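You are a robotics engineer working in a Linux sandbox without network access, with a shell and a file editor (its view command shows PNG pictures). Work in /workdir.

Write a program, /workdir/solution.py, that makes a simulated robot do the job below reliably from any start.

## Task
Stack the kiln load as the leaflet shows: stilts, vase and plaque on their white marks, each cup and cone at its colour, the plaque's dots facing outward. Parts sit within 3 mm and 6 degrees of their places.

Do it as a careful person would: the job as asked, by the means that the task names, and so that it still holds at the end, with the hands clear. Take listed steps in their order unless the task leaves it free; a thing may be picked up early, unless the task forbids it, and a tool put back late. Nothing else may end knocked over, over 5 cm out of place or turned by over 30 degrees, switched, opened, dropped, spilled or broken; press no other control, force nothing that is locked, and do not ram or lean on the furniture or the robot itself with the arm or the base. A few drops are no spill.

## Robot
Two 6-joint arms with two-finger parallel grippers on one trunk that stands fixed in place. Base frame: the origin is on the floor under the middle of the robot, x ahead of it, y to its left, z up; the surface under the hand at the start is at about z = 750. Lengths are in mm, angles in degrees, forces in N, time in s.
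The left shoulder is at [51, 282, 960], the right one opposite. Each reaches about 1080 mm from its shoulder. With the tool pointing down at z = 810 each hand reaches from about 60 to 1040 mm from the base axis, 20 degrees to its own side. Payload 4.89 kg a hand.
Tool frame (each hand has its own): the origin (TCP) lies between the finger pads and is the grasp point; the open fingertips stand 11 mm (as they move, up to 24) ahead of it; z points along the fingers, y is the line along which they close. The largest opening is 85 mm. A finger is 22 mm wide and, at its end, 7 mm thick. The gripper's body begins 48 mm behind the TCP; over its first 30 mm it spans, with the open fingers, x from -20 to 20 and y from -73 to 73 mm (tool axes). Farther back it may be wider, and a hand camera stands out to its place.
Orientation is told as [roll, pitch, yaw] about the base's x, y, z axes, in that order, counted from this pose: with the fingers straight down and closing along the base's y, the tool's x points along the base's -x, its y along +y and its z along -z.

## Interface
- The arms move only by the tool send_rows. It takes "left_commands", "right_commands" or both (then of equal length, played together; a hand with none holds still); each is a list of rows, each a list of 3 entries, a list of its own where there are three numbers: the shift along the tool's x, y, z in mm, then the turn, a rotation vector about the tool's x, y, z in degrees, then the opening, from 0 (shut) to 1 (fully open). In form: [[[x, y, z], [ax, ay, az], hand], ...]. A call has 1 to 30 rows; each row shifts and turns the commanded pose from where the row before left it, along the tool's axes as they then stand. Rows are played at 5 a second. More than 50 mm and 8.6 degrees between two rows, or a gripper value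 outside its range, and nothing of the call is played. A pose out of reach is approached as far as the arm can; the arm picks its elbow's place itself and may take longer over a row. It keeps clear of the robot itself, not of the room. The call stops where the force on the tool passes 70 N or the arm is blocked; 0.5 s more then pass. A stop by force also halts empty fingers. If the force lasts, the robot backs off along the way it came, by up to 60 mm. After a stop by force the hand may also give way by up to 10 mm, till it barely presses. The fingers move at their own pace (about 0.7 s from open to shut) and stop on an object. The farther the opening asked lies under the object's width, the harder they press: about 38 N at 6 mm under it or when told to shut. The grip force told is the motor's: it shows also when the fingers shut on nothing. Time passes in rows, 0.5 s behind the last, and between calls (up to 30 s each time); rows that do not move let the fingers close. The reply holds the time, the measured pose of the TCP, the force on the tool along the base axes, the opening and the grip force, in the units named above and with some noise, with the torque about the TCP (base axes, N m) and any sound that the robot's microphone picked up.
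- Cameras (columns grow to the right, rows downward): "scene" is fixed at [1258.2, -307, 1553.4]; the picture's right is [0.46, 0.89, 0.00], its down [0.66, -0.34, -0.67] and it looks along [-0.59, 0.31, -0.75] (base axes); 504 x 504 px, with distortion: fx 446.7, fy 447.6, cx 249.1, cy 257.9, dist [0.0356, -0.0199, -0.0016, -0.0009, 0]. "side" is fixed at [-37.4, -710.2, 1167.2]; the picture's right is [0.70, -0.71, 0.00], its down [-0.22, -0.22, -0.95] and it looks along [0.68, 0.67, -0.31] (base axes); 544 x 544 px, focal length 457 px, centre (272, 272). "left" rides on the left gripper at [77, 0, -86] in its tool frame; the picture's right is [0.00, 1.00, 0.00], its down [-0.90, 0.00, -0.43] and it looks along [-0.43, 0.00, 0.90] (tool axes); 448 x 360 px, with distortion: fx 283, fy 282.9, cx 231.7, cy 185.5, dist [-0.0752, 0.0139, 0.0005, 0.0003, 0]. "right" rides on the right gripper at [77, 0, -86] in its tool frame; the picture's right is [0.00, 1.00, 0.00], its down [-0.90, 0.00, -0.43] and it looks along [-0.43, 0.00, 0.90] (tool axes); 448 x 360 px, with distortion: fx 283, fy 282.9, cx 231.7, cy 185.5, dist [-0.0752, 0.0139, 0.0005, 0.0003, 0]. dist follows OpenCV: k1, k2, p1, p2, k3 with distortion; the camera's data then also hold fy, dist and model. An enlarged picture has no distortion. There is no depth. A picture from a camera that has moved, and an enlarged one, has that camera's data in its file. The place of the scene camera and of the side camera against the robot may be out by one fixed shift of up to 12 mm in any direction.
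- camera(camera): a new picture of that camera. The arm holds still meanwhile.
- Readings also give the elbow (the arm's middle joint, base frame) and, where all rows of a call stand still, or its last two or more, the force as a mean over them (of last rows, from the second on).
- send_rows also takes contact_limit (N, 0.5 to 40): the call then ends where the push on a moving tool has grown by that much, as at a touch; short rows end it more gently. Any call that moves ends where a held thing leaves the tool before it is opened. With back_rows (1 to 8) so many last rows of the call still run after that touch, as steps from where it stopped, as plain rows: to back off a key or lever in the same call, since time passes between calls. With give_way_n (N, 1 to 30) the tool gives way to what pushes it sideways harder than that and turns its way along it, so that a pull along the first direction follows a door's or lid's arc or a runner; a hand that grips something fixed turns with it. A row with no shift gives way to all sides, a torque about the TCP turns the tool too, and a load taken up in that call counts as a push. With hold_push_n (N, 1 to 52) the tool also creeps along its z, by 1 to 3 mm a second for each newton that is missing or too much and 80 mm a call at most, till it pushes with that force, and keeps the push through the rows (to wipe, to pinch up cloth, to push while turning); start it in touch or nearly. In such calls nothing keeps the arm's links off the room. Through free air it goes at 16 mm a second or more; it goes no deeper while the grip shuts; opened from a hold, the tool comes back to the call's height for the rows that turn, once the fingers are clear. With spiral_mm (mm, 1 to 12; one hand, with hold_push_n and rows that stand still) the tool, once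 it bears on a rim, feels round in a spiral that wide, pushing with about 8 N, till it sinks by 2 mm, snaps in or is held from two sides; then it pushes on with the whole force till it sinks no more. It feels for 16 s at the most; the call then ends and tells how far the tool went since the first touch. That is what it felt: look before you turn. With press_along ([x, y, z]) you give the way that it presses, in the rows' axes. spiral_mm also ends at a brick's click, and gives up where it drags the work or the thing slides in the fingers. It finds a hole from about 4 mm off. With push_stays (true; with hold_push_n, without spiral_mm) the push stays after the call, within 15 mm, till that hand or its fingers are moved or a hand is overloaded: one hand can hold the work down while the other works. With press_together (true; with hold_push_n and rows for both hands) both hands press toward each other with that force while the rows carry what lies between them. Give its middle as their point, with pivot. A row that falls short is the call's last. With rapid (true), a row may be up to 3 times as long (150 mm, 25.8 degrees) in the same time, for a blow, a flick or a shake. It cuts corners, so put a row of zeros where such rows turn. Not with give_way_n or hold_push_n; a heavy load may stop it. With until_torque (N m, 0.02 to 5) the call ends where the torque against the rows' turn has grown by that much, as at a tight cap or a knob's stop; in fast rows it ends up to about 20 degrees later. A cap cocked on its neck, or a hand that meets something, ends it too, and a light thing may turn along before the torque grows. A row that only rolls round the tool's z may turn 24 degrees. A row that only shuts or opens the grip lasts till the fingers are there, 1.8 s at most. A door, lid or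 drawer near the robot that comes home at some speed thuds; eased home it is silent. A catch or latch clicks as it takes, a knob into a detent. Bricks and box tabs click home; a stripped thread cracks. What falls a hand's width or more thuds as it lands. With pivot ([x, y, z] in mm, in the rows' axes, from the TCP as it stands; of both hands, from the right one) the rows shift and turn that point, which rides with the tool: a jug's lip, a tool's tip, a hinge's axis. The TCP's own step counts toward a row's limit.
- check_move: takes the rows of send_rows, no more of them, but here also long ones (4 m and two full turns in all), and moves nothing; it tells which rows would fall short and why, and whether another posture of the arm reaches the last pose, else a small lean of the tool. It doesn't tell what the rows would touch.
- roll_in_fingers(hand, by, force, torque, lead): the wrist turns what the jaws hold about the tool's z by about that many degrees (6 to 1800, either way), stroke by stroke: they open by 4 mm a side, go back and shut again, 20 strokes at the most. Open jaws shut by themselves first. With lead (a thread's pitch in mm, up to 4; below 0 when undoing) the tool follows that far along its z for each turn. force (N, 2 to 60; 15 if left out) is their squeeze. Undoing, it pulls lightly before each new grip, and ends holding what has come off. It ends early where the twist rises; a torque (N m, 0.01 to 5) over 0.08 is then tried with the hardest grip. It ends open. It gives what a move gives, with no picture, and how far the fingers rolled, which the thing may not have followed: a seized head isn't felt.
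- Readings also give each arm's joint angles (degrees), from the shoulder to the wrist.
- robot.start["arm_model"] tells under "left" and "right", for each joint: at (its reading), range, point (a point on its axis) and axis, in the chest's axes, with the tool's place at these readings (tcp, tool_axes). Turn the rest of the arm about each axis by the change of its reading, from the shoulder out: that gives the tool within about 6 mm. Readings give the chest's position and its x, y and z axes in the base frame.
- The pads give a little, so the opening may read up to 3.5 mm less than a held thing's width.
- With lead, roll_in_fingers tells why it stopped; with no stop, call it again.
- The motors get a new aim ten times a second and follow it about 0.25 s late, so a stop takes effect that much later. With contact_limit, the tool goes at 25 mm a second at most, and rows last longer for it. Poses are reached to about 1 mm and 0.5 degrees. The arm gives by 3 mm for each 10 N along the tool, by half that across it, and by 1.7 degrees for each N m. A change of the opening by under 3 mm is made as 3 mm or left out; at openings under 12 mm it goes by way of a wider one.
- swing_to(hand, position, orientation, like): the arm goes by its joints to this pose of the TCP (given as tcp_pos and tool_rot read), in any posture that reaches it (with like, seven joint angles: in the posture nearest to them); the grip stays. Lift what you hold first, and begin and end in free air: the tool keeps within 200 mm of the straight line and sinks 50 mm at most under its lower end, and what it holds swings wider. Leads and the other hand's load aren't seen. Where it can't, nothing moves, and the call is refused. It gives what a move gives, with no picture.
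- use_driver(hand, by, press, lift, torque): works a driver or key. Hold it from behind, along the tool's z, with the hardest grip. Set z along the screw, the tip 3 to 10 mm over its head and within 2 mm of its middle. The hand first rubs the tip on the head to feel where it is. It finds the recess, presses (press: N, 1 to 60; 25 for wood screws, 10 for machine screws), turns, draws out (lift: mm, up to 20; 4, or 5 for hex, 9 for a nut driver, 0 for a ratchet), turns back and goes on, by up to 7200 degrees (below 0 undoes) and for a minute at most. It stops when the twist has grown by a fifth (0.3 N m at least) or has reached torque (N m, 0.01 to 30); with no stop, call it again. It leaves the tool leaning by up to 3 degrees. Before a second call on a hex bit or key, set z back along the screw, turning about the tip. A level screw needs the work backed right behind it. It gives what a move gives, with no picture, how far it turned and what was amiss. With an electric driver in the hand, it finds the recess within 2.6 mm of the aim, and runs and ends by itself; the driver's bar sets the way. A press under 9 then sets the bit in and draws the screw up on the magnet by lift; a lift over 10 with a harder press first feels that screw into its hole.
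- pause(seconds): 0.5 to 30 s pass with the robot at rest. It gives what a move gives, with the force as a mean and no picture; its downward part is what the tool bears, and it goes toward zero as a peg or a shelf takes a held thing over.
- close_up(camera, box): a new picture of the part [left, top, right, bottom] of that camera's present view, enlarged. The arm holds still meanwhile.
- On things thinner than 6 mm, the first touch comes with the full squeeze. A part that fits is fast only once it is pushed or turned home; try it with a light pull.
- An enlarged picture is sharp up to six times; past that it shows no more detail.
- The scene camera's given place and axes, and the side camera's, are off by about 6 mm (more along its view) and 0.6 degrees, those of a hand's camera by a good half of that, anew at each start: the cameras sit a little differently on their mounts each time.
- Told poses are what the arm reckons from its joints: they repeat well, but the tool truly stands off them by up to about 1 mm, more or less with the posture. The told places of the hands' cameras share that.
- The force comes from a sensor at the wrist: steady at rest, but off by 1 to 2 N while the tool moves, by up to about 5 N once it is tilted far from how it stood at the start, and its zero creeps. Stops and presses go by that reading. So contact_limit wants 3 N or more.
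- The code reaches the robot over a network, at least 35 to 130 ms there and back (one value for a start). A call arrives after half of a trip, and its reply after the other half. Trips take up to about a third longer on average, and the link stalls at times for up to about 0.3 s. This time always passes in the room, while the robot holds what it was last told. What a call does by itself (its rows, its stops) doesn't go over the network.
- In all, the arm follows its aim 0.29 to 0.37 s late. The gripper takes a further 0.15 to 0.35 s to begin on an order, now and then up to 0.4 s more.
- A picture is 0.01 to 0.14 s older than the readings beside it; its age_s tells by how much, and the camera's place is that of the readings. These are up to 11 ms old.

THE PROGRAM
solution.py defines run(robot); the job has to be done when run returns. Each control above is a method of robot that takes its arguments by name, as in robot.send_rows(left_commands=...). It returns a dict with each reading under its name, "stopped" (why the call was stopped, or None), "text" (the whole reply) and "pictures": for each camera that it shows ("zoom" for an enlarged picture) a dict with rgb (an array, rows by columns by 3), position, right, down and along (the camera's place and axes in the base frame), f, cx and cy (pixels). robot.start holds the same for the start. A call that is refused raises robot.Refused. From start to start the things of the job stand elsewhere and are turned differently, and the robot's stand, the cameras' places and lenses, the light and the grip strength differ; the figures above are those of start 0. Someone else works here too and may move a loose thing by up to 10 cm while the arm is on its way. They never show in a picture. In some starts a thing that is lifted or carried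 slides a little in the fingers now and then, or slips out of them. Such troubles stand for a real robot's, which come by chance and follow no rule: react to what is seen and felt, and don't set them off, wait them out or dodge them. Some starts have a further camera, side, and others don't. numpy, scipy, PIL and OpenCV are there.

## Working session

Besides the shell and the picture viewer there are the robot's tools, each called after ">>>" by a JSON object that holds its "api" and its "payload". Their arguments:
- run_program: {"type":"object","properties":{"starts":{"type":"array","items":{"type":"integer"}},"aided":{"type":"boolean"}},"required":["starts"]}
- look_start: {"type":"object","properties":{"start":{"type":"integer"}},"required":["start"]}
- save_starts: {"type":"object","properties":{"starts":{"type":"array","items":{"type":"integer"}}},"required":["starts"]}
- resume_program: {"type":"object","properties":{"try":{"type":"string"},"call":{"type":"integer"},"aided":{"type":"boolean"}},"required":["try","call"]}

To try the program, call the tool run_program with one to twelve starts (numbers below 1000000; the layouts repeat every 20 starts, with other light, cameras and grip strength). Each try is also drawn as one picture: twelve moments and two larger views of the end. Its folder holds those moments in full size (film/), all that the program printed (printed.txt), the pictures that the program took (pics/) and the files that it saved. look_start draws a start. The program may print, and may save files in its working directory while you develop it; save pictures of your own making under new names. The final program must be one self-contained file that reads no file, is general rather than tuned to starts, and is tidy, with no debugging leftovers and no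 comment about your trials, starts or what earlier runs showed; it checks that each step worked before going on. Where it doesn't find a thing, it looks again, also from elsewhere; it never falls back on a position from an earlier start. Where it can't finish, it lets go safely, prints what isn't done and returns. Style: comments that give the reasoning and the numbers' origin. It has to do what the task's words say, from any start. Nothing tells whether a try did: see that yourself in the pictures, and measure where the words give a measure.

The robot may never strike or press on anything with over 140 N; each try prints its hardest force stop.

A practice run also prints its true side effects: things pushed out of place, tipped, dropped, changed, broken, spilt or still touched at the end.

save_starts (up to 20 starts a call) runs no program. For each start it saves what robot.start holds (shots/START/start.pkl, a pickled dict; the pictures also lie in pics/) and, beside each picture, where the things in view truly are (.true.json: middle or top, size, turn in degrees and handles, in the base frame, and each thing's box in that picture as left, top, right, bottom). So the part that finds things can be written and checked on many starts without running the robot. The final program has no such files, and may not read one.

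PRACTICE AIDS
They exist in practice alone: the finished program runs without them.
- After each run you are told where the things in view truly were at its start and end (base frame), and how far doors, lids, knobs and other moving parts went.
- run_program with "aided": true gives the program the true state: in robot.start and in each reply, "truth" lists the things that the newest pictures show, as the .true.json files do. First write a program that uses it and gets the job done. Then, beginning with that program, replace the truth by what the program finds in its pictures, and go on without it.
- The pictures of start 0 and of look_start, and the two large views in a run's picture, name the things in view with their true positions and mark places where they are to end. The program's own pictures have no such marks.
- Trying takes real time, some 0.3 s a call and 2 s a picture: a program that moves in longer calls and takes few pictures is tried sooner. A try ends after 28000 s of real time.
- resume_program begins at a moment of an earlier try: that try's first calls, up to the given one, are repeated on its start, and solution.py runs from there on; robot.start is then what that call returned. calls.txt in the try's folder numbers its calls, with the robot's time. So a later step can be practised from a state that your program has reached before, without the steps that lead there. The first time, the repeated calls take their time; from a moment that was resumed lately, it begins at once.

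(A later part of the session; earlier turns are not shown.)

View /workdir/tmp/scene_6.png

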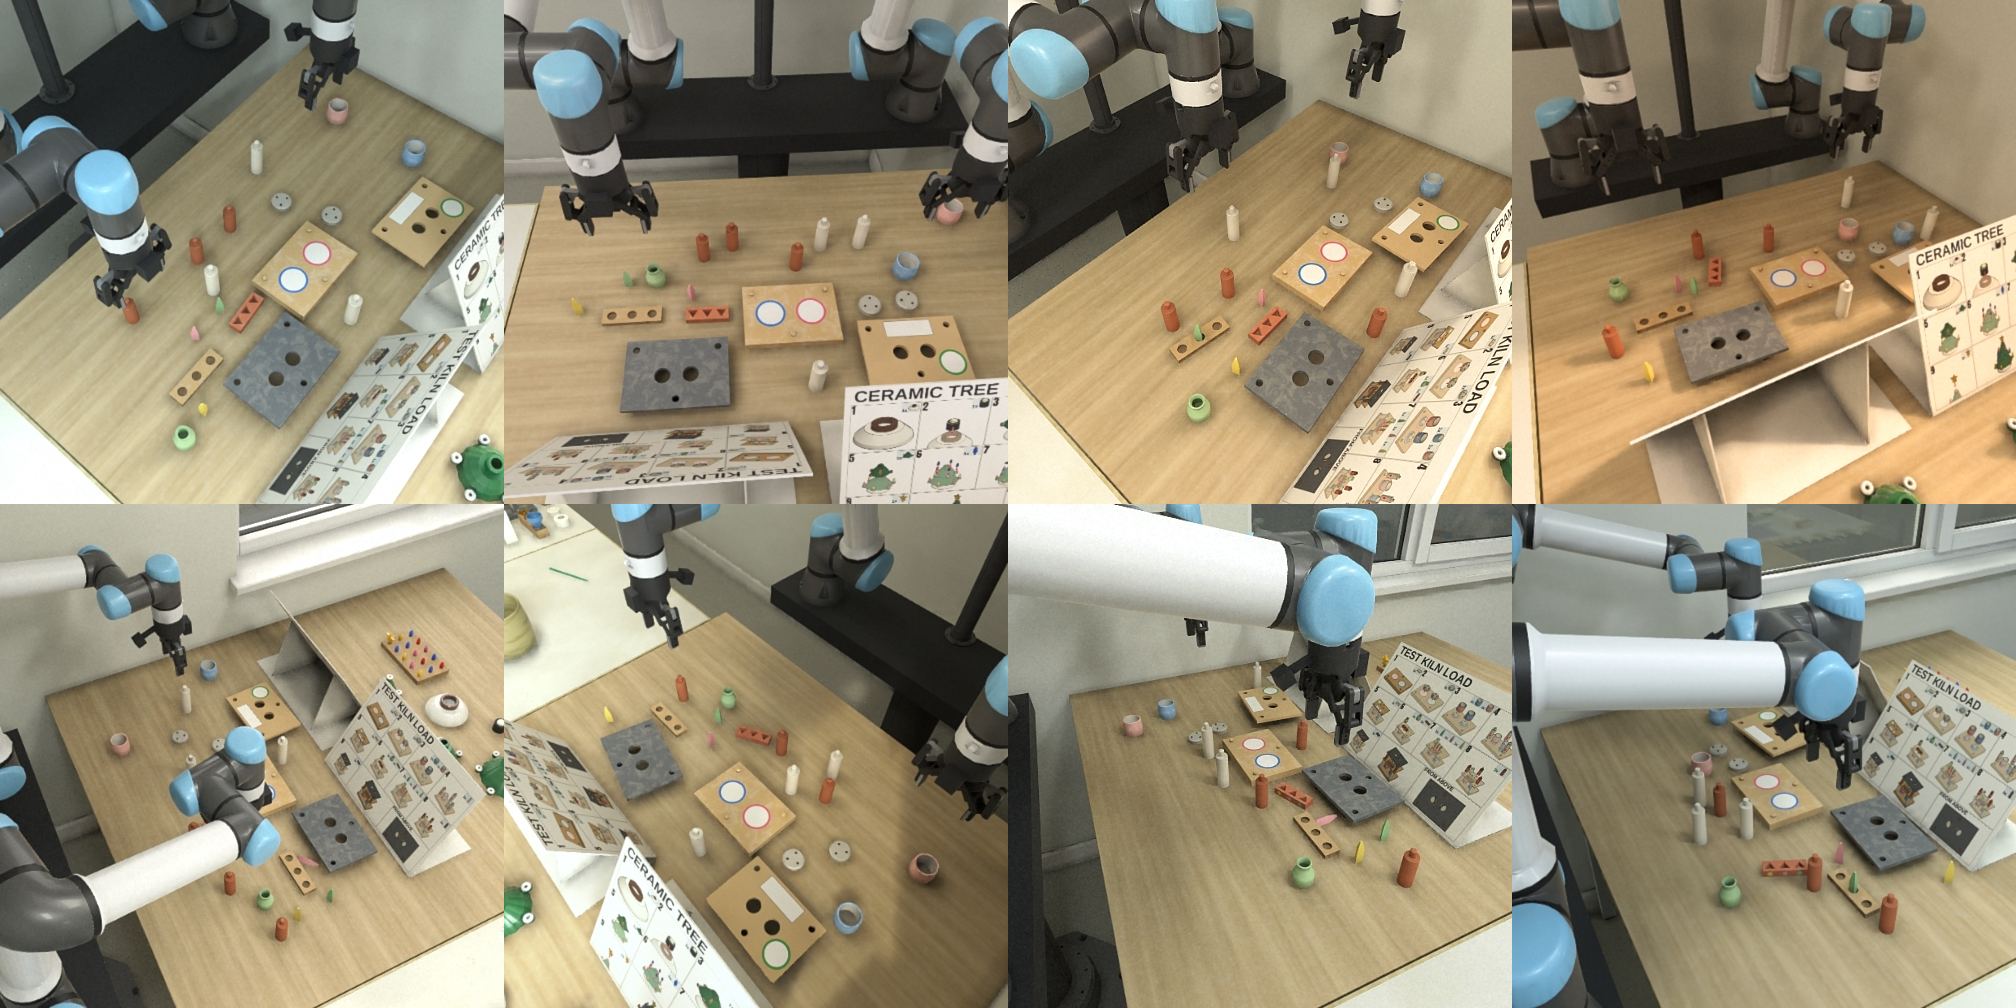

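View /workdir/tmp/scene_14.png

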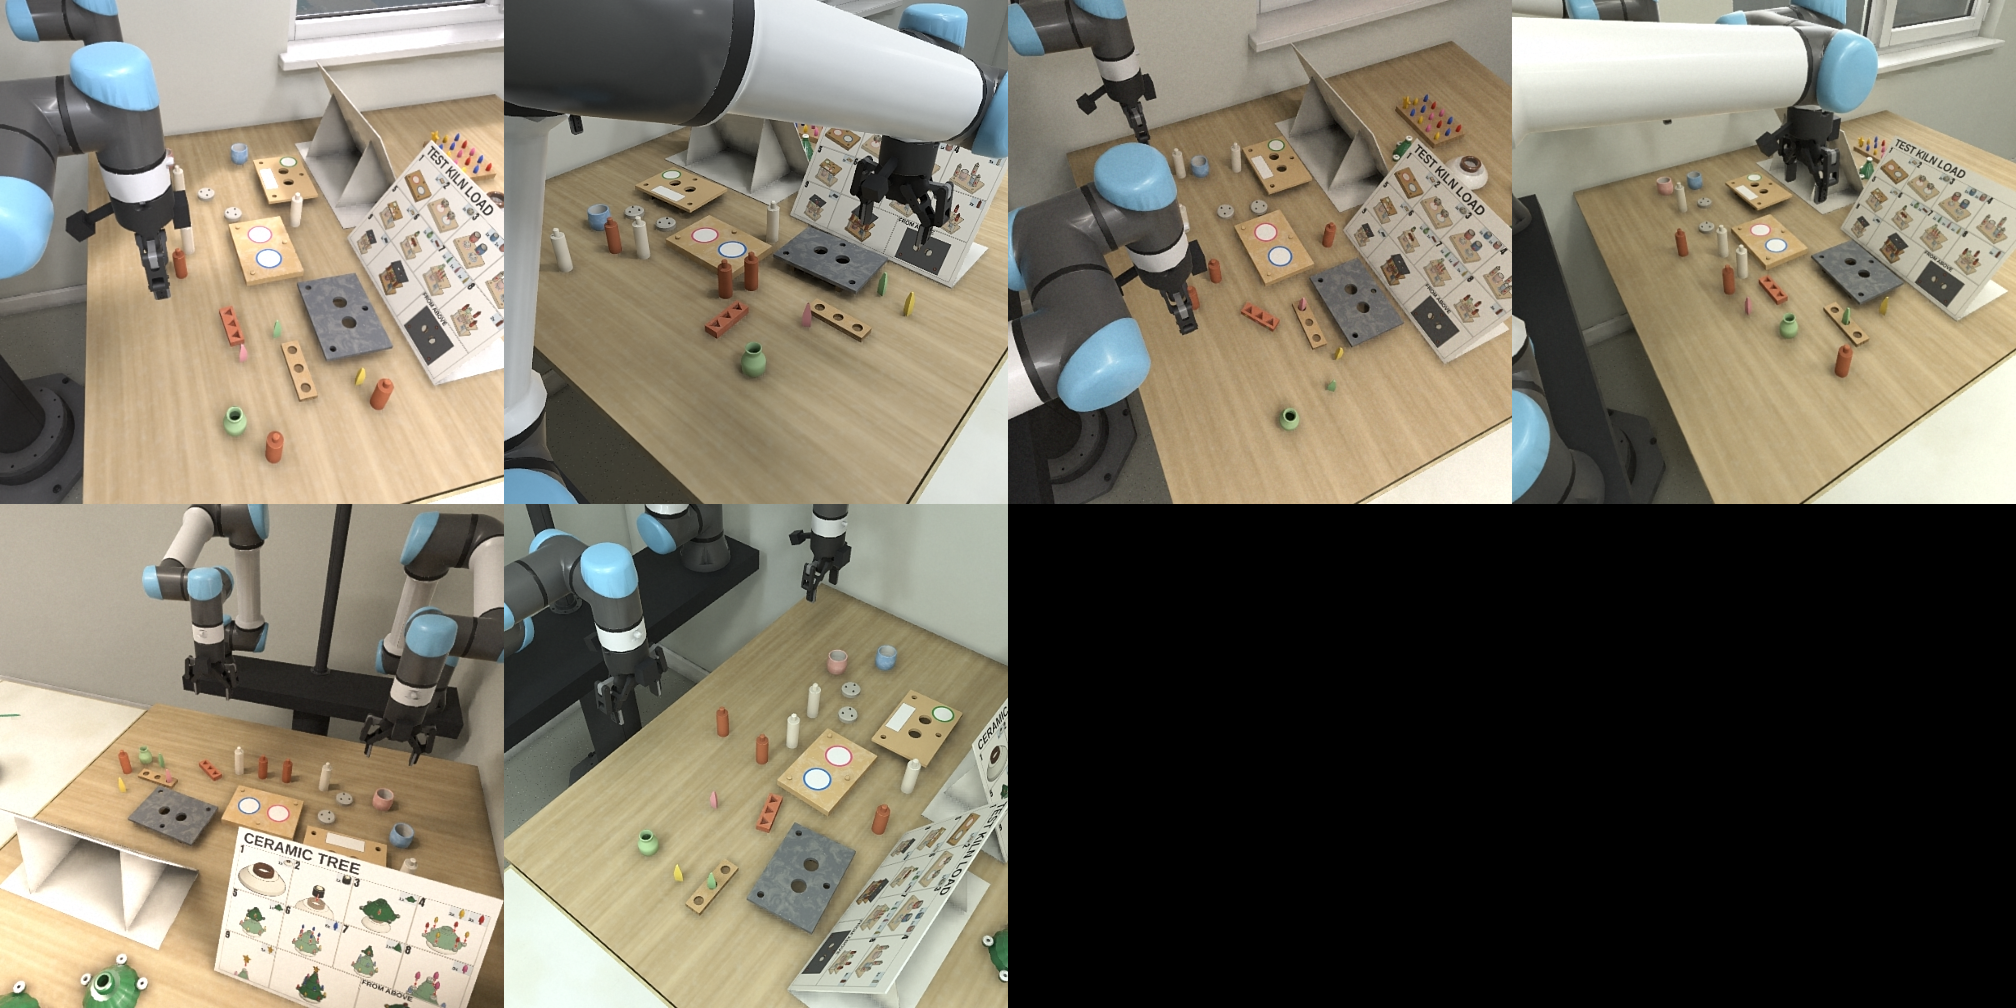

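```bash
cd /workdir; cat > tmp/lib0.py <<'EOF'
import numpy as np, cv2, pickle
from scipy.spatial.transform import Rotation as Rot
R0=np.diag([-1.,1,-1])
def rpy(r,p,y): return Rot.from_euler('xyz',[r,p,y],degrees=True).as_matrix()@R0
class Arm:
    def __init__(s,robot,side):
        s.r=robot;s.side=side;s.take(robot.start);s.op=1.0
    def take(s,rep):
        s.rep=rep;s.p=np.array(rep[s.side+'_tcp_pos'],float);s.R=rpy(*rep[s.side+'_tool_rot'])
    def rows(s,p,R,op,step=45,turn=8):
        rv=Rot.from_matrix(s.R.T@R).as_rotvec(degrees=True); d=np.array(p,float)-s.p
        n=int(max(1,np.ceil(np.linalg.norm(d)/step),np.ceil(np.linalg.norm(rv)/turn)))
        out=[];Rc=s.R.copy()
        for i in range(n):
            out.append([list(Rc.T@d/n),list(rv/n),op]);Rc=Rc@Rot.from_rotvec(rv/n,degrees=True).as_matrix()
        return out
    def go(s,p,R=None,op=None,step=45,**kw):
        if R is None:R=s.R
        if op is not None:s.op=op
        rows=s.rows(p,R,s.op,step)
        for i in range(0,len(rows),30):
            rep=s.r.send_rows(**{s.side+'_commands':rows[i:i+30]},**kw)
            s.take(rep)
            if rep['stopped']:break
        print(s.side,'go',np.round(p,1),'->',s.p,rep[s.side+'_tool_rot'],rep['stopped'],rep[s.side+'_ft_force'],rep[s.side+'_opening'],rep['clock'],list(rep.get('pictures',{})))
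        return rep
EOF
cat tmp/lib0.py > solution.py; cat >> solution.py <<'EOF'
def run(robot):
    print([t['name'] for t in robot.start['truth']] if 'truth' in robot.start else None)
    a=Arm(robot,'right')
    rep=a.go([780,-190,1100],rpy(0,-35,0))
    print(rep['text'])
    print(rep.keys())
    rep=robot.camera(camera='right')
    print(rep['text']); print(rep.get('truth'))
    W,H=448,360
    rep=robot.close_up(camera='right',box=[40,40,420,300])
    print({k:(v if k!='rgb' else v.shape) for k,v in rep['pictures']['zoom'].items()})
    print(rep['text'])
    for y in (60,140,220):
        for x in (60,140,220,300):
            robot.close_up(camera='right',box=[x-10,y-10,x+100,y+90])
EOF
```

```text
(no output)
```

>>> {"api": "run_program", "payload": {"starts": [0], "aided": true}}

```text
start 0: the program ran to its end; ended at 3 s after 15 calls; force stops 0; side effects: none; picture: runs/003_start0/film.png
truly, at the start (base frame, mm): tall kiln prop middle [533.0, 204.0, 801.0], turned -91.0 degrees; tall kiln prop middle [499.0, -78.0, 801.0], turned -7.0 degrees; tall kiln prop middle [574.0, 331.0, 801.0], turned 33.0 degrees; short kiln prop middle [841.0, 11.0, 793.0], turned 65.0 degrees; short kiln prop middle [518.0, -183.0, 793.0], turned -19.0 degrees; short kiln prop middle [480.0, -22.0, 793.0], turned 107.0 degrees; kiln stilt middle [543.0, 67.0, 759.0], turned 21.0 degrees; unfired pink cup middle [592.0, 403.0, 773.0], turned 108.0 degrees; kiln stilt middle [645.0, 233.0, 759.0], turned 106.0 degrees; unfired blue cup middle [759.0, 401.0, 773.0], turned -38.0 degrees; kiln shelf middle [810.0, 231.0, 776.0], turned -96.0 degrees; kiln cover middle [828.0, -263.0, 776.0], turned -87.0 degrees; unfired green vase middle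 [486.0, -255.0, 776.0], turned -177.0 degrees; cone plaque middle [652.0, -164.0, 758.0], turned -121.0 degrees; yellow witness cone middle [542.0, -332.0, 777.0], turned -129.0 degrees; pink witness cone middle [685.0, -273.0, 781.0], turned -88.0 degrees
truly, at the end (base frame, mm): tall kiln prop middle [533.0, 204.0, 801.0], turned -91.0 degrees; tall kiln prop middle [499.0, -78.0, 801.0], turned -7.0 degrees; tall kiln prop middle [574.0, 331.0, 801.0], turned 33.0 degrees; short kiln prop middle [841.0, 11.0, 793.0], turned 65.0 degrees; short kiln prop middle [518.0, -183.0, 793.0], turned -19.0 degrees; short kiln prop middle [480.0, -22.0, 793.0], turned 107.0 degrees; kiln stilt middle [543.0, 67.0, 759.0], turned 21.0 degrees; unfired pink cup middle [592.0, 403.0, 773.0], turned 108.0 degrees; kiln stilt middle [645.0, 233.0, 759.0], turned 106.0 degrees; unfired blue cup middle [759.0, 401.0, 773.0], turned -38.0 degrees; kiln shelf middle [810.0, 231.0, 776.0], turned -96.0 degrees; kiln cover middle [828.0, -263.0, 776.0], turned -87.0 degrees; unfired green vase middle [486.0, -255.0, 776.0], turned -177.0 degrees; cone plaque middle [652.0, -164.0, 758.0], turned -121.0 degrees; yellow witness cone middle [542.0, -332.0, 777.0], turned -129.0 degrees; pink witness cone middle [685.0, -273.0, 781.0], turned -88.0 degrees
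0, 'foot_top_z': [750.0, 851.0]}, {'name': 'tall kiln prop', 'centre': [499.0, -78.0, 801.0], 'size': [28.0, 28.0, 101.0], 'yaw': -7.0, 'tilt': 0, 'foot_top_z': [750.0, 851.0]}, {'name': 'tall kiln prop', 'centre': [574.0, 331.0, 801.0], 'size': [28.0, 28.0, 101.0], 'yaw': 33.0, 'tilt': 0, 'foot_top_z': [750.0, 851.0]}, {'name': 'short kiln prop', 'centre': [841.0, 11.0, 793.0], 'size': [28.0, 28.0, 86.0], 'yaw': 65.0, 'tilt': 0, 'foot_top_z': [750.0, 836.0]}, {'name': 'short kiln prop', 'centre': [518.0, -183.0, 793.0], 'size': [28.0, 28.0, 86.0], 'yaw': -19.0, 'tilt': 0, 'foot_top_z': [750.0, 836.0]}, {'name': 'short kiln prop', 'centre': [480.0, -22.0, 793.0], 'size': [28.0, 28.0, 86.0], 'yaw': 107.0, 'tilt': 0, 'foot_top_z': [750.0, 836.0]}, {'name': 'kiln stilt', 'centre': [543.0, 67.0, 759.0], 'size': [48.0, 48.0, 18.0], 'yaw': 21.0, 'tilt': 0, 'foot_top_z': [750.0, 768.0]}, {'name': 'unfired pink cup', 'centre': [592.0, 403.0, 773.0], 'size': [50.0, 50.0, 46.0], 'yaw': 108.0, 'tilt': 0, 'foot_top_z': [750.0, 796.0]}, {'name': 'kiln stilt', 'centre': [645.0, 233.0, 759.0], 'size': [48.0, 48.0, 18.0], 'yaw': 106.0, 'tilt': 0, 'foot_top_z': [750.0, 768.0]}, {'name': 'unfired blue cup', 'centre': [759.0, 401.0, 773.0], 'size': [50.0, 50.0, 46.0], 'yaw': -38.0, 'tilt': 0, 'foot_top_z': [750.0, 796.0]}, {'name': 'kiln shelf', 'centre': [810.0, 231.0, 776.0], 'size': [200.0, 140.0, 9.0], 'yaw': -96.0, 'tilt': 0, 'foot_top_z': [772.0, 781.0]}, {'name': 'kiln cover', 'centre': [828.0, -263.0, 776.0], 'size': [200.0, 140.0, 9.0], 'yaw': -87.0, 'tilt': 0, 'foot_top_z': [772.0, 781.0]}, {'name': 'unfired green vase', 'centre': [486.0, -255.0, 776.0], 'size': [41.0, 40.0, 52.0], 'yaw': -177.0, 'tilt': 0, 'foot_top_z': [750.0, 802.0]}, {'name': 'cone plaque', 'centre': [652.0,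 -164.0, 758.0], 'size': [90.0, 30.0, 16.0], 'yaw': -121.0, 'tilt': 0, 'foot_top_z': [750.0, 766.0]}, {'name': 'yellow witness cone', 'centre': [542.0, -332.0, 777.0], 'size': [16.0, 14.0, 54.0], 'yaw': -129.0, 'tilt': 0, 'foot_top_z': [750.0, 804.0]}, {'name': 'pink witness cone', 'centre': [685.0, -273.0, 781.0], 'size': [16.0, 14.0, 54.0], 'yaw': -88.0, 'tilt': 0, 'foot_top_z': [754.0, 808.0]}]
{'position': array([ 667. , -188.8, 1125.6]), 'right': array([0.0039, 1.    , 0.0015]), 'down': array([ 0.497 , -0.0033,  0.8677]), 'along': array([ 0.8677, -0.0027, -0.4971]), 'f': 316.3, 'cx': 226.2, 'cy': 198.1, 'age_s': 0.049, 'rgb': (358, 448, 3)}
1.12 times; it has an f, cx and cy of its own
```

```bash
cd /workdir; ls -R runs/003_start0 | head -70; cat runs/003_start0/calls.txt | cut -c1-200; cut -c1-300 runs/003_start0/printed.txt | head -50
```

```text
runs/003_start0:
calls.txt
film
film.png
pics
printed.txt
solution.py

runs/003_start0/film:
00_0s.png
01_0s.png
02_0s.png
03_0s.png
04_0s.png
05_0s.png
06_3s.png
07_3s.png
08_3s.png
09_3s.png
10_3s.png
11_3s.png

runs/003_start0/pics:
000_left.json
000_left.png
000_right.json
000_right.png
000_scene.json
000_scene.png
000_side.json
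000_side.png
002_right.json
002_right.png
003_zoom.json
003_zoom.png
004_zoom.json
004_zoom.png
005_zoom.json
005_zoom.png
006_zoom.json
006_zoom.png
007_zoom.json
007_zoom.png
008_zoom.json
008_zoom.png
009_zoom.json
009_zoom.png
010_zoom.json
010_zoom.png
011_zoom.json
011_zoom.png
012_zoom.json
012_zoom.png
013_zoom.json
013_zoom.png
014_zoom.json
014_zoom.png
015_zoom.json
015_zoom.png
1 2.1 s send_rows
2 2.2 s camera
3 2.3 s close_up
4 2.3 s close_up
5 2.4 s close_up
6 2.5 s close_up
7 2.6 s close_up
8 2.7 s close_up
9 2.8 s close_up
10 2.8 s close_up
11 2.9 s close_up
12 3.0 s close_up
13 3.1 s close_up
14 3.2 s close_up
15 3.2 s close_up
['tall kiln prop', 'tall kiln prop', 'tall kiln prop', 'short kiln prop', 'short kiln prop', 'short kiln prop', 'kiln stilt', 'unfired pink cup', 'kiln stilt', 'unfired blue cup', 'kiln shelf', 'kiln cover', 'unfired green vase', 'cone plaque', 'yellow witness cone', 'pink witness cone']
right go [ 780 -190 1100] -> [ 779.9 -189.8 1099.7] [0.2, -34.6, -0.3] None [0.8, 0.9, 1.2] 85.3 2.1 []
clock: 2.1
left_tcp_pos: [611.7, 248.9, 1060.6]
left_tool_rot: [0.0, -0.1, 0.0]
left_ft_force: [0.0, 0.4, -0.3]
left_ft_torque: [-0.06, -0.01, 0.0]
left_opening: 85.3
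left_grip_force: 0.1
left_joint angles: [3.8, 10.4, 0.0, 90.7, 101.2, 90.0, 3.8]
left_elbow: [136.0, 407.9, 1378.0]
right_tcp_pos: [779.9, -189.8, 1099.7]
right_tool_rot: [0.2, -34.6, -0.3]
right_ft_force: [0.8, 0.9, 1.2]
right_ft_torque: [-0.12, 0.24, -0.04]
right_opening: 85.3
right_grip_force: 0.1
right_joint angles: [9.2, 21.2, 0.0, 85.6, 141.1, 95.1, 7.8]
right_elbow: [211.1, -389.1, 1356.1]
right joints allow a turn about the tool's z of: [160.0, -180.0]
chest position: [-0.1, 0.1, 960.0]
chest axes: [[1.0, 0.0001, 0.0], [-0.0001, 1.0, -0.0001], [0.0, 0.0001, 1.0]]
dict_keys(['stopped', 'text', 'clock', 'left_tcp_pos', 'left_tool_rot', 'left_ft_force', 'left_ft_torque', 'left_opening', 'left_grip_force', 'left_joint angles', 'left_elbow', 'right_tcp_pos', 'right_tool_rot', 'right_ft_force', 'right_ft_torque', 'right_opening', 'right_grip_force', 'right_joint a
taken
[{'name': 'tall kiln prop', 'centre': [533.0, 204.0, 801.0], 'size': [28.0, 28.0, 101.0], 'yaw': -91.0, 'tilt': 0, 'foot_top_z': [750.0, 851.0]}, {'name': 'tall kiln prop', 'centre': [499.0, -78.0, 801.0], 'size': [28.0, 28.0, 101.0], 'yaw': -7.0, 'tilt': 0, 'foot_top_z': [750.0, 851.0]}, {'name': '
{'position': array([ 667. , -188.8, 1125.6]), 'right': array([0.0039, 1.    , 0.0015]), 'down': array([ 0.497 , -0.0033,  0.8677]), 'along': array([ 0.8677, -0.0027, -0.4971]), 'f': 316.3, 'cx': 226.2, 'cy': 198.1, 'age_s': 0.049, 'rgb': (358, 448, 3)}
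1.12 times; it has an f, cx and cy of its own
```

View /workdir/runs/003_start0/film.png

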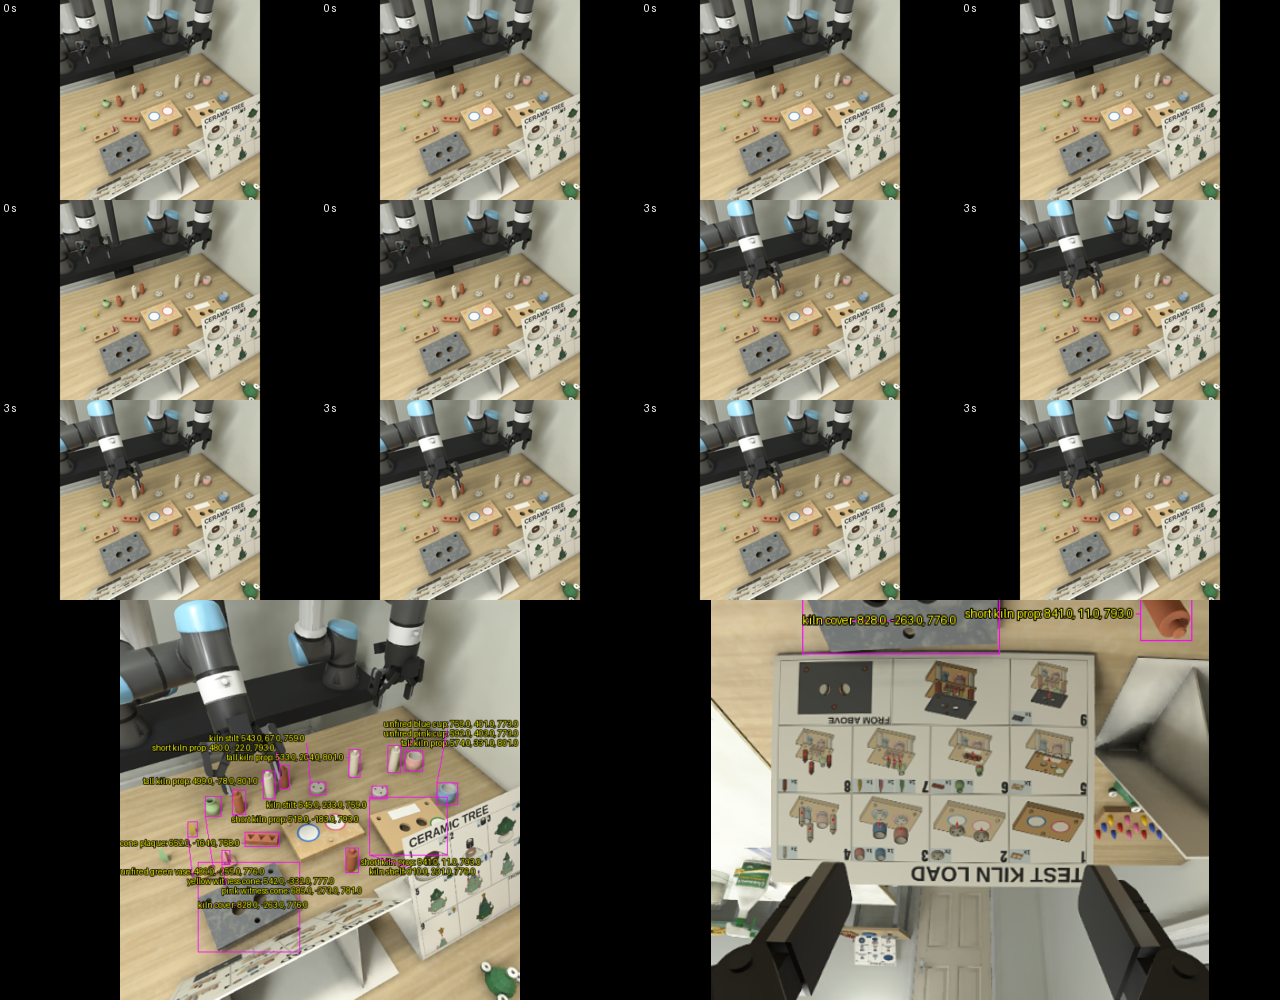

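```bash
cd /workdir; python3 -c "
import cv2, numpy as np
ims=[cv2.imread(f'runs/003_start0/pics/{i:03d}_zoom.png') for i in range(4,16)]
print([i.shape for i in ims])
M=np.vstack([np.hstack(ims[r*4:r*4+4]) for r in range(3)])
cv2.imwrite('tmp/leaf.png',M[::-1,::-1])
"
```

```text
[(358, 448, 3), (358, 448, 3), (358, 448, 3), (358, 448, 3), (358, 448, 3), (358, 448, 3), (358, 448, 3), (358, 448, 3), (358, 448, 3), (358, 448, 3), (358, 448, 3), (358, 448, 3)]
```

View /workdir/tmp/leaf.png

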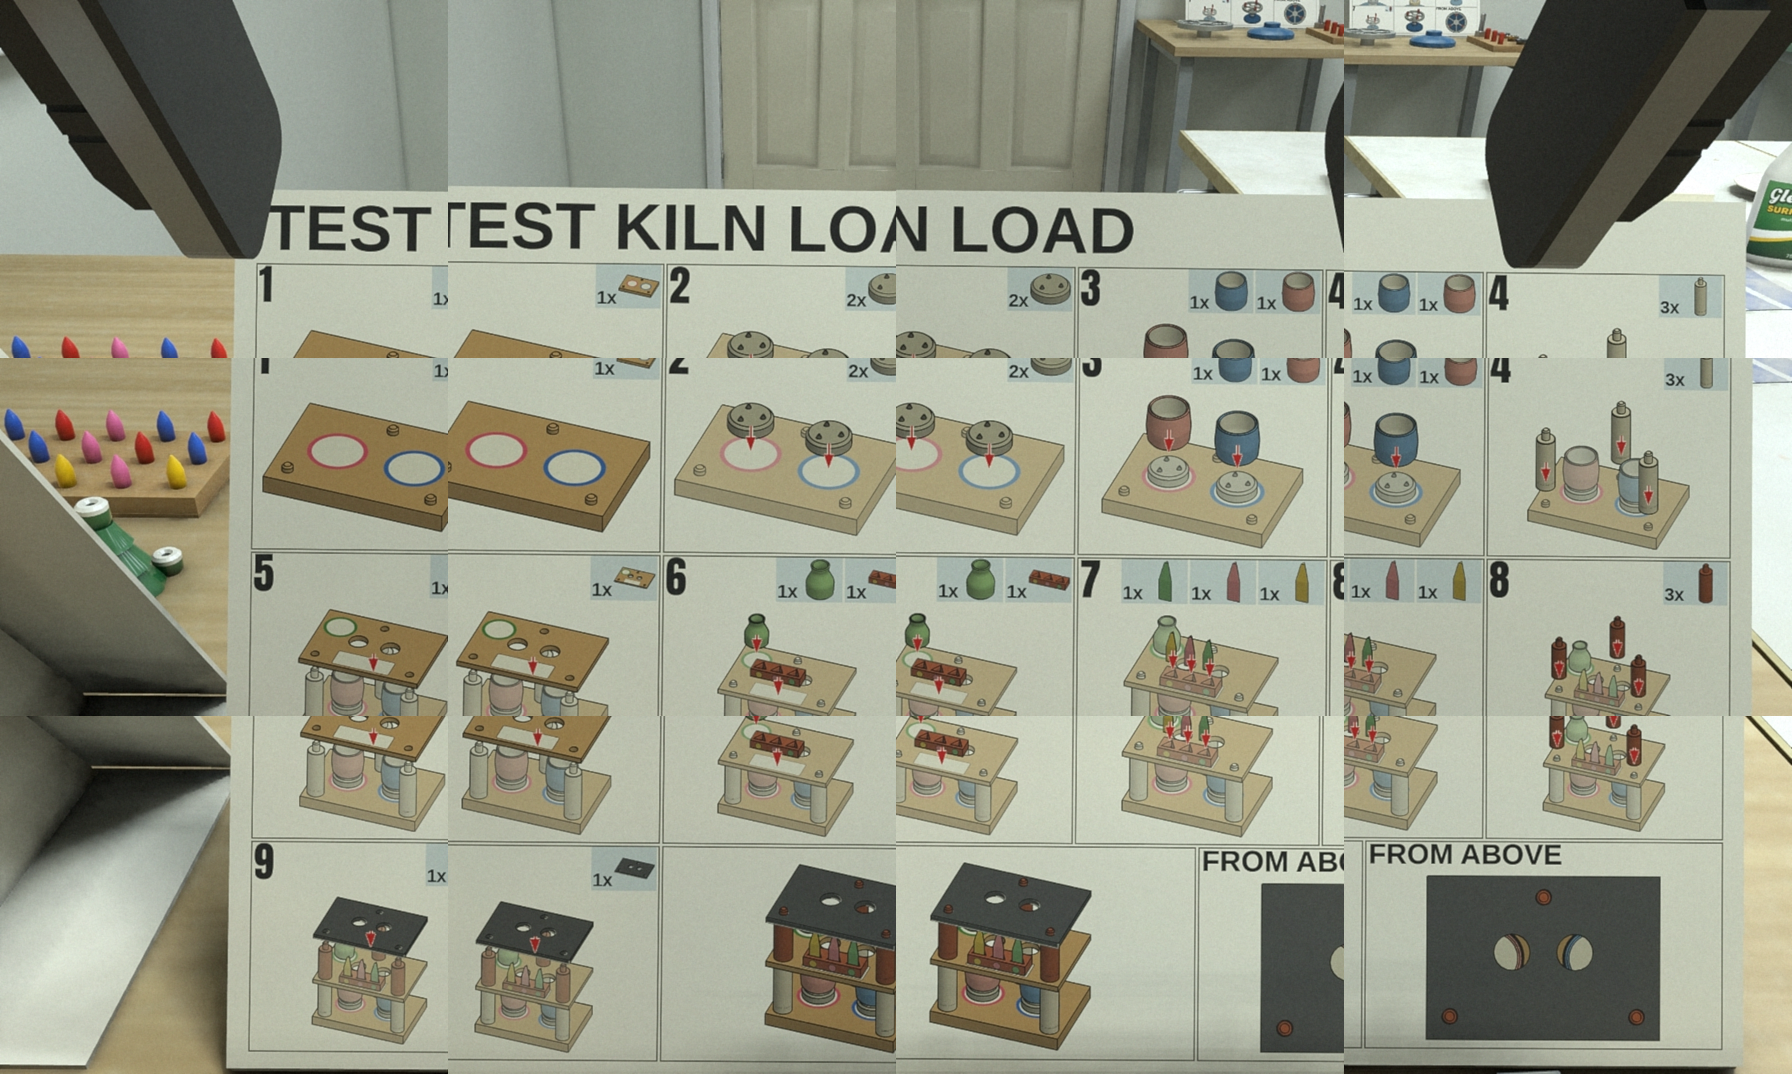

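```bash
cd /workdir; cat >> tmp/lib0.py <<'EOF'
CAMP=np.array([77,0,-86.]); CAMA=np.array([-0.43,0,0.903])
def proj(pic,P):
    d=np.array(P,float)-pic['position']
    z=d@pic['along']; x=d@pic['right']/z; y=d@pic['down']/z
    if 'dist' in pic:
        k1,k2,p1,p2,k3=pic['dist']; r2=x*x+y*y; s=1+k1*r2+k2*r2*r2
        x,y=x*s+2*p1*x*y+p2*(r2+2*x*x),y*s+p1*(r2+2*y*y)+2*p2*x*y
    return np.array([pic['cx']+pic['f']*x,pic['cy']+pic.get('fy',pic['f'])*y]),z
def aim(a,P,dist,tilt,yaw,up=0):
    "camera looks at P from dist with its axis tilt degrees from straight down"
    R=rpy(0,25.5-tilt,yaw)
    al=R@CAMA
    c=np.array(P,float)-al*dist
    return a.go(c-R@CAMP,R)
def zoom(robot,side,P,half):
    pic=robot.camera(camera=side)['pictures'][side]
    u,z=proj(pic,P); h=half*pic['f']/z
    box=[max(0,u[0]-h*1.25),max(0,u[1]-h),min(448,u[0]+h*1.25),min(360,u[1]+h)]
    r=robot.close_up(camera=side,box=[int(b) for b in box]); print('zoom',P,r['text'])
    return r['pictures']['zoom']
EOF
cat tmp/lib0.py > solution.py; cat >> solution.py <<'EOF'
def run(robot):
    a=Arm(robot,'right'); b=Arm(robot,'left')
    rep=a.go([780,-190,1100],rpy(0,-35,0))
    for box in ([235,120,310,180],[175,120,250,180],[175,55,250,115]):
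        robot.close_up(camera='right',box=box)
    # plaque, cones, rack
    for P,h,views in [([652,-164,758],45,[(0,0),(55,-31),(55,149),(55,59)]),([542,-332,777],35,[(0,0),(60,0),(60,45),(60,90)]),([685,-310,765],70,[(0,0),(55,0)]),
                      ([486,-255,776],35,[(0,0),(60,60)]),([518,-183,793],50,[(0,0),(60,0)])]:
        for tilt,yaw in views:
            a.go([a.p[0],a.p[1],max(a.p[2],980)])
            aim(a,P,300 if tilt<30 else 380,tilt,yaw); zoom(robot,'right',P,h)
    a.go([a.p[0],a.p[1],1000])
    aim(a,[828,-263,781],300,0,0); zoom(robot,'right',[828,-263,781],90)
    aim(a,[828,-263,781],450,65,0); zoom(robot,'right',[828,-263,781],90)
    a.go([500,-300,1100],rpy(0,0,0))
    for P,h,views in [([690,20,770],90,[(0,0),(60,0)]),([810,231,781],90,[(0,0),(65,0)]),([645,233,759],30,[(0,0),(65,0)]),([759,401,773],35,[(0,0),(65,0)]),([533,204,801],55,[(0,0),(60,-30)])]:
        for tilt,yaw in views:
            b.go([b.p[0],b.p[1],max(b.p[2],980)])
            aim(b,P,300 if tilt<30 else 450,tilt,yaw); zoom(robot,'left',P,h)
EOF
```

```text
(no output)
```

>>> {"api": "run_program", "payload": {"starts": [0]}}

```text
start 0: the program ran to its end; ended at 103 s after 108 calls; force stops 0; side effects: none; picture: runs/004_start0/film.png
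truly, at the start (base frame, mm): tall kiln prop middle [533.0, 204.0, 801.0], turned -91.0 degrees; tall kiln prop middle [499.0, -78.0, 801.0], turned -7.0 degrees; tall kiln prop middle [574.0, 331.0, 801.0], turned 33.0 degrees; short kiln prop middle [841.0, 11.0, 793.0], turned 65.0 degrees; short kiln prop middle [518.0, -183.0, 793.0], turned -19.0 degrees; short kiln prop middle [480.0, -22.0, 793.0], turned 107.0 degrees; kiln stilt middle [543.0, 67.0, 759.0], turned 21.0 degrees; unfired pink cup middle [592.0, 403.0, 773.0], turned 108.0 degrees; kiln stilt middle [645.0, 233.0, 759.0], turned 106.0 degrees; unfired blue cup middle [759.0, 401.0, 773.0], turned -38.0 degrees; kiln shelf middle [810.0, 231.0, 776.0], turned -96.0 degrees; kiln cover middle [828.0, -263.0, 776.0], turned -87.0 degrees; unfired green vase middle [486.0, -255.0, 776.0], turned -177.0 degrees; cone plaque middle [652.0, -164.0, 758.0], turned -121.0 degrees; yellow witness cone middle [542.0, -332.0, 777.0], turned -129.0 degrees; pink witness cone middle [685.0, -273.0, 781.0], turned -88.0 degrees
truly, at the end (base frame, mm): tall kiln prop middle [533.0, 204.0, 801.0], turned -91.0 degrees; tall kiln prop middle [499.0, -78.0, 801.0], turned -7.0 degrees; tall kiln prop middle [574.0, 331.0, 801.0], turned 33.0 degrees; short kiln prop middle [841.0, 11.0, 793.0], turned 65.0 degrees; short kiln prop middle [518.0, -183.0, 793.0], turned -19.0 degrees; short kiln prop middle [480.0, -22.0, 793.0], turned 107.0 degrees; kiln stilt middle [543.0, 67.0, 759.0], turned 21.0 degrees; unfired pink cup middle [592.0, 403.0, 773.0], turned 108.0 degrees; kiln stilt middle [645.0, 233.0, 759.0], turned 106.0 degrees; unfired blue cup middle [759.0, 401.0, 773.0], turned -38.0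 degrees; kiln shelf middle [810.0, 231.0, 776.0], turned -96.0 degrees; kiln cover middle [828.0, -263.0, 776.0], turned -87.0 degrees; unfired green vase middle [486.0, -255.0, 776.0], turned -177.0 degrees; cone plaque middle [652.0, -164.0, 758.0], turned -121.0 degrees; yellow witness cone middle [542.0, -332.0, 777.0], turned -129.0 degrees; pink witness cone middle [685.0, -273.0, 781.0], turned -88.0 degrees
eft go [722.4  19.9 980. ] -> [722.6  19.3 980.1] [0.0, 25.5, -0.2] None [0.1, 1.0, -0.1] 85.3 68.9 []
left go [412.5  20.  968. ] -> [412.4  19.8 968.2] [-0.1, -34.7, 0.1] None [-0.2, -1.7, -0.2] 85.3 71.6 []
zoom [690, 20, 770] 3.13 times; it has an f, cx and cy of its own
left go [412.4  19.8 980. ] -> [412.4  19.9 979.6] [0.0, -34.5, 0.0] None [-0.6, -1.6, -1.3] 85.3 72.6 []
left go [842.7 231.  970.3] -> [819.  221.8 970.4] [-0.3, 22.2, 0.1] None [-0.3, 0.8, 0.6] 85.3 75.7 []
zoom [810, 231, 781] 2.05 times; it has an f, cx and cy of its own
left go [819.  221.8 980. ] -> [817.2 222.  979.4] [-0.4, 22.0, 0.1] None [0.6, 1.1, 0.3] 85.3 76.9 []
left go [516.3 231.  954.1] -> [517.7 231.4 955.9] [0.1, -39.3, -0.2] None [-0.1, -1.6, -0.1] 85.3 79.7 []
zoom [810, 231, 781] 3.12 times; it has an f, cx and cy of its own
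left go [517.7 231.4 980. ] -> [517.7 231.3 979.7] [0.2, -39.2, -0.3] None [-0.3, -1.8, -0.4] 85.3 80.8 []
left go [677.7 233.  948.3] -> [677.7 232.1 949.2] [0.0, 25.4, -0.1] None [0.2, 1.6, 0.7] 85.3 83.3 []
zoom [645, 233, 759] 6.30 times; it has an f, cx and cy of its own
left go [677.7 232.1 980. ] -> [678.3 232.5 979.9] [-0.1, 25.3, -0.1] None [-0.6, 1.0, 0.0] 85.3 84.4 []
left go [351.3 233.  932.1] -> [351.9 231.9 932.6] [0.1, -39.4, 0.0] None [0.7, -1.7, 0.3] 85.3 87.0 []
zoom [645, 233, 759] 9.52 times; it has an f, cx and cy of its own
left go [351.9 231.9 980. ] -> [352.6 231.7 979.4] [0.2, -39.3, -0.1] None [0.3, -2.6, -0.7] 85.3 88.3 []
left go [791.7 401.  962.3] -> [791.4 402.4 961.5] [-0.1, 25.8, 0.2] None [-0.6, 1.1, -0.6] 85.3 91.4 []
zoom [759, 401, 773] 5.33 times; it has an f, cx and cy of its own
left go [791.4 402.4 980. ] -> [791.1 402.3 979.7] [-0.1, 25.8, 0.3] None [-0.1, 0.9, -0.3] 85.3 92.5 []
left go [465.3 401.  946.1] -> [465.2 401.9 945.4] [0.2, -39.7, -0.3] None [-0.1, -2.1, -0.6] 85.3 95.2 []
zoom [759, 401, 773] 8.13 times; it has an f, cx and cy of its own
left go [465.2 401.9 980. ] -> [464.5 402.  980.2] [0.2, -39.6, -0.3] None [-0.1, -1.7, -0.5] 85.3 96.2 []
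left go [565.7 204.  990.3] -> [566.6 203.3 990.3] [0.0, 25.3, -0.1] None [-0.2, 1.7, -0.4] 85.3 98.9 []
zoom [533, 204, 801] 3.42 times; it has an f, cx and cy of its own
left go [566.6 203.3 990.3] -> [566.7 203.6 990.4] [-0.1, 25.3, -0.1] None [-0.5, 1.8, -0.3] 85.3 99.9 []
left go [292.7 342.7 999. ] -> [314.4 332.5 998.5] [-1.4, -29.8, -27.0] None [0.2, -0.5, 0.3] 85.3 102.5 []
zoom [533, 204, 801] 4.95 times; it has an f, cx and cy of its own
```

```bash
cd /workdir; cat > tmp/mont.py <<'EOF'
import cv2, numpy as np, sys, glob, os
def mont(files,out,cols=4,rot=True,scale=1):
    ims=[]
    for f in files:
        i=cv2.imread(f) if isinstance(f,str) else f
        if rot: i=np.ascontiguousarray(i[::-1,::-1])
        i=cv2.resize(i,(int(448*scale),int(358*scale)),interpolation=cv2.INTER_AREA if scale<1 else cv2.INTER_LINEAR)
        if isinstance(f,str): cv2.putText(i,os.path.basename(f)[:12],(3,14),0,0.5,(255,0,255),1)
        ims.append(i)
    while len(ims)%cols: ims.append(np.zeros_like(ims[0]))
    cv2.imwrite(out,np.vstack([np.hstack(ims[r:r+cols]) for r in range(0,len(ims),cols)]))
EOF
python3 -c "
import sys; sys.path.insert(0,'tmp')
from mont import *
f=sorted(glob.glob('runs/004_start0/pics/*zoom.png')); print(len(f))
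mont(f[:16],'tmp/a.png'); mont(f[16:],'tmp/b.png')
"; cat runs/004_start0/printed.txt | grep go | cut -c1-130 | head -40
```

```text
29
right go [ 780 -190 1100] -> [ 780.  -189.8 1100. ] [0.1, -34.7, -0.3] None [0.3, 0.4, 1.7] 85.3 2.3 []
right go [ 780.  -189.8 1100. ] -> [ 780.1 -190.1 1100.1] [0.2, -34.8, -0.3] None [0.6, 0.6, 1.2] 85.3 3.4 []
right go [ 684.7 -164.   947.3] -> [ 684.3 -165.   946.7] [-0.2, 25.2, 0.2] None [-0.4, -2.6, 0.2] 85.3 5.7 []
right go [ 684.3 -165.   980. ] -> [ 684.5 -165.2  979.4] [-0.2, 25.2, 0.2] None [-0.4, -2.2, -0.3] 85.3 6.8 []
right go [479.  -60.1 939.3] -> [479.1 -59.2 941. ] [0.1, -29.5, -31.2] None [0.3, 0.4, 0.2] 85.3 9.1 []
right go [479.1 -59.2 980. ] -> [479.5 -59.6 979.1] [-0.1, -29.3, -31.0] None [0.3, 1.3, 0.3] 85.3 10.2 []
right go [ 825.  -267.9  939.3] -> [ 744.  -219.6  949.2] [-0.5, -29.3, -168.6] None [-0.8, -2.5, 0.9] 85.3 14.5 []
right go [ 744.  -219.6  980. ] -> [ 744.4 -219.7  979.8] [-0.5, -29.2, -168.5] None [-0.8, -2.1, 0.8] 85.3 15.8 []
right go [ 548.1 -337.   939.3] -> [ 742.8 -221.5  979.7] [-1.0, -29.1, -168.8] None [-0.6, -2.6, 0.4] 85.3 16.7 []
right go [ 742.8 -221.5  980. ] -> [ 742.8 -221.5  979.6] [-0.9, -29.1, -168.7] None [-0.4, -2.6, 0.3] 85.3 17.8 []
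right go [ 574.7 -332.   966.3] -> [ 574.6 -331.9  967.2] [0.3, 25.6, 0.0] None [-0.8, -2.8, 0.5] 85.3 22.9 []
right go [ 574.6 -331.9  980. ] -> [ 574.5 -331.8  980. ] [0.2, 25.7, -0.1] None [-1.2, -2.6, 0.2] 85.3 23.9 []
right go [ 325.1 -332.   940. ] -> [ 348.6 -332.8  943.4] [-0.2, -28.9, 0.2] None [1.5, 0.5, 0.6] 85.3 26.2 []
right go [ 348.6 -332.8  980. ] -> [ 348.5 -333.   980.3] [-0.2, -28.8, 0.2] None [1.0, 0.7, 0.4] 85.3 27.3 []
right go [ 388.7 -485.3  940. ] -> [ 389.4 -486.   939.7] [0.0, -34.6, 45.3] None [0.8, -0.9, 0.2] 85.3 29.2 []
right go [ 389.4 -486.   980. ] -> [ 389.  -485.3  979.8] [-0.2, -34.4, 45.2] None [-0.1, -0.3, 0.6] 85.3 30.2 []
right go [ 542.  -548.9  940. ] -> [ 542.5 -548.2  939.3] [0.4, -34.8, 89.9] None [0.2, -1.7, 0.8] 85.3 32.1 []
right go [ 542.5 -548.2  980. ] -> [ 542.2 -548.5  980.3] [0.2, -34.7, 89.7] None [0.0, -2.1, 1.4] 85.3 33.2 []
right go [ 717.7 -310.   954.3] -> [ 717.  -309.   955.1] [0.1, 25.4, 0.5] None [-0.8, -3.0, 0.0] 85.3 36.9 []
right go [ 717. -309.  980.] -> [ 717.1 -309.3  979.7] [0.2, 25.3, 0.5] None [-0.7, -2.9, 0.5] 85.3 38.0 []
right go [ 483.2 -310.   946.3] -> [ 482.3 -309.8  947.5] [0.0, -29.6, -0.4] None [0.5, 0.6, 0.4] 85.3 40.0 []
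right go [ 482.3 -309.8  980. ] -> [ 482.8 -309.5  979.5] [-0.1, -29.4, -0.2] None [0.0, 1.3, 0.7] 85.3 41.1 []
right go [ 518.7 -255.   965.3] -> [ 519.4 -254.9  965.6] [-0.2, 25.5, -0.1] None [0.0, -3.3, 0.2] 85.3 43.4 []
right go [ 519.4 -254.9  980. ] -> [ 519.3 -255.   979.5] [-0.2, 25.4, -0.2] None [-0.8, -2.0, 0.0] 85.3 44.4 []
right go [ 377.6 -442.8  939. ] -> [ 378.5 -442.6  938.6] [-0.1, -34.8, 60.1] None [1.2, -0.5, 1.2] 85.3 47.3 []
right go [ 378.5 -442.6  980. ] -> [ 378.1 -442.4  979.6] [0.0, -34.5, 60.0] None [1.1, -0.6, 0.6] 85.3 48.4 []
right go [ 550.7 -183.   982.3] -> [ 549.8 -183.   983.1] [-0.1, 25.5, 0.2] None [-0.3, -2.6, 0.4] 85.3 51.3 []
right go [ 549.8 -183.   983.1] -> [ 549.8 -183.6  983.2] [0.0, 25.5, 0.3] None [0.0, -2.6, 0.3] 85.3 52.4 []
right go [ 301.1 -183.   956. ] -> [ 301.3 -182.1  956.8] [0.3, -34.7, -0.5] None [0.4, 1.0, 0.4] 85.3 54.7 []
right go [ 301.3 -182.1 1000. ] -> [ 301.7 -182.5  999.6] [0.1, -34.4, -0.4] None [0.6, 1.2, -0.2] 85.3 55.7 []
right go [ 860.7 -263.   970.3] -> [ 827.8 -256.3  972.5] [0.2, 21.7, 0.3] None [0.0, -2.0, -0.2] 85.3 59.4 []
right go [ 534.3 -263.   954.1] -> [ 533.7 -263.   954. ] [-0.1, -39.4, 0.2] None [1.1, 1.3, 0.0] 85.3 62.3 []
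right go [ 500 -300 1100] -> [ 499.7 -299.6 1099.8] [0.2, -0.1, -0.2] None [0.3, -0.1, 0.0] 85.3 64.5 []
left go [ 611.7  248.7 1060.6] -> [ 611.8  248.7 1060.5] [0.0, -0.1, 0.0] None [-0.7, 0.4, -0.1] 85.3 65.4 []
left go [722.7  20.  959.3] -> [722.4  19.9 959.4] [0.0, 25.5, -0.2] None [-0.4, 1.0, 0.7] 85.3 67.7 []
left go [722.4  19.9 980. ] -> [722.6  19.3 980.1] [0.0, 25.5, -0.2] None [0.1, 1.0, -0.1] 85.3 68.9 []
left go [412.5  20.  968. ] -> [412.4  19.8 968.2] [-0.1, -34.7, 0.1] None [-0.2, -1.7, -0.2] 85.3 71.6 []
left go [412.4  19.8 980. ] -> [412.4  19.9 979.6] [0.0, -34.5, 0.0] None [-0.6, -1.6, -1.3] 85.3 72.6 []
left go [842.7 231.  970.3] -> [819.  221.8 970.4] [-0.3, 22.2, 0.1] None [-0.3, 0.8, 0.6] 85.3 75.7 []
left go [819.  221.8 980. ] -> [817.2 222.  979.4] [-0.4, 22.0, 0.1] None [0.6, 1.1, 0.3] 85.3 76.9 []
```

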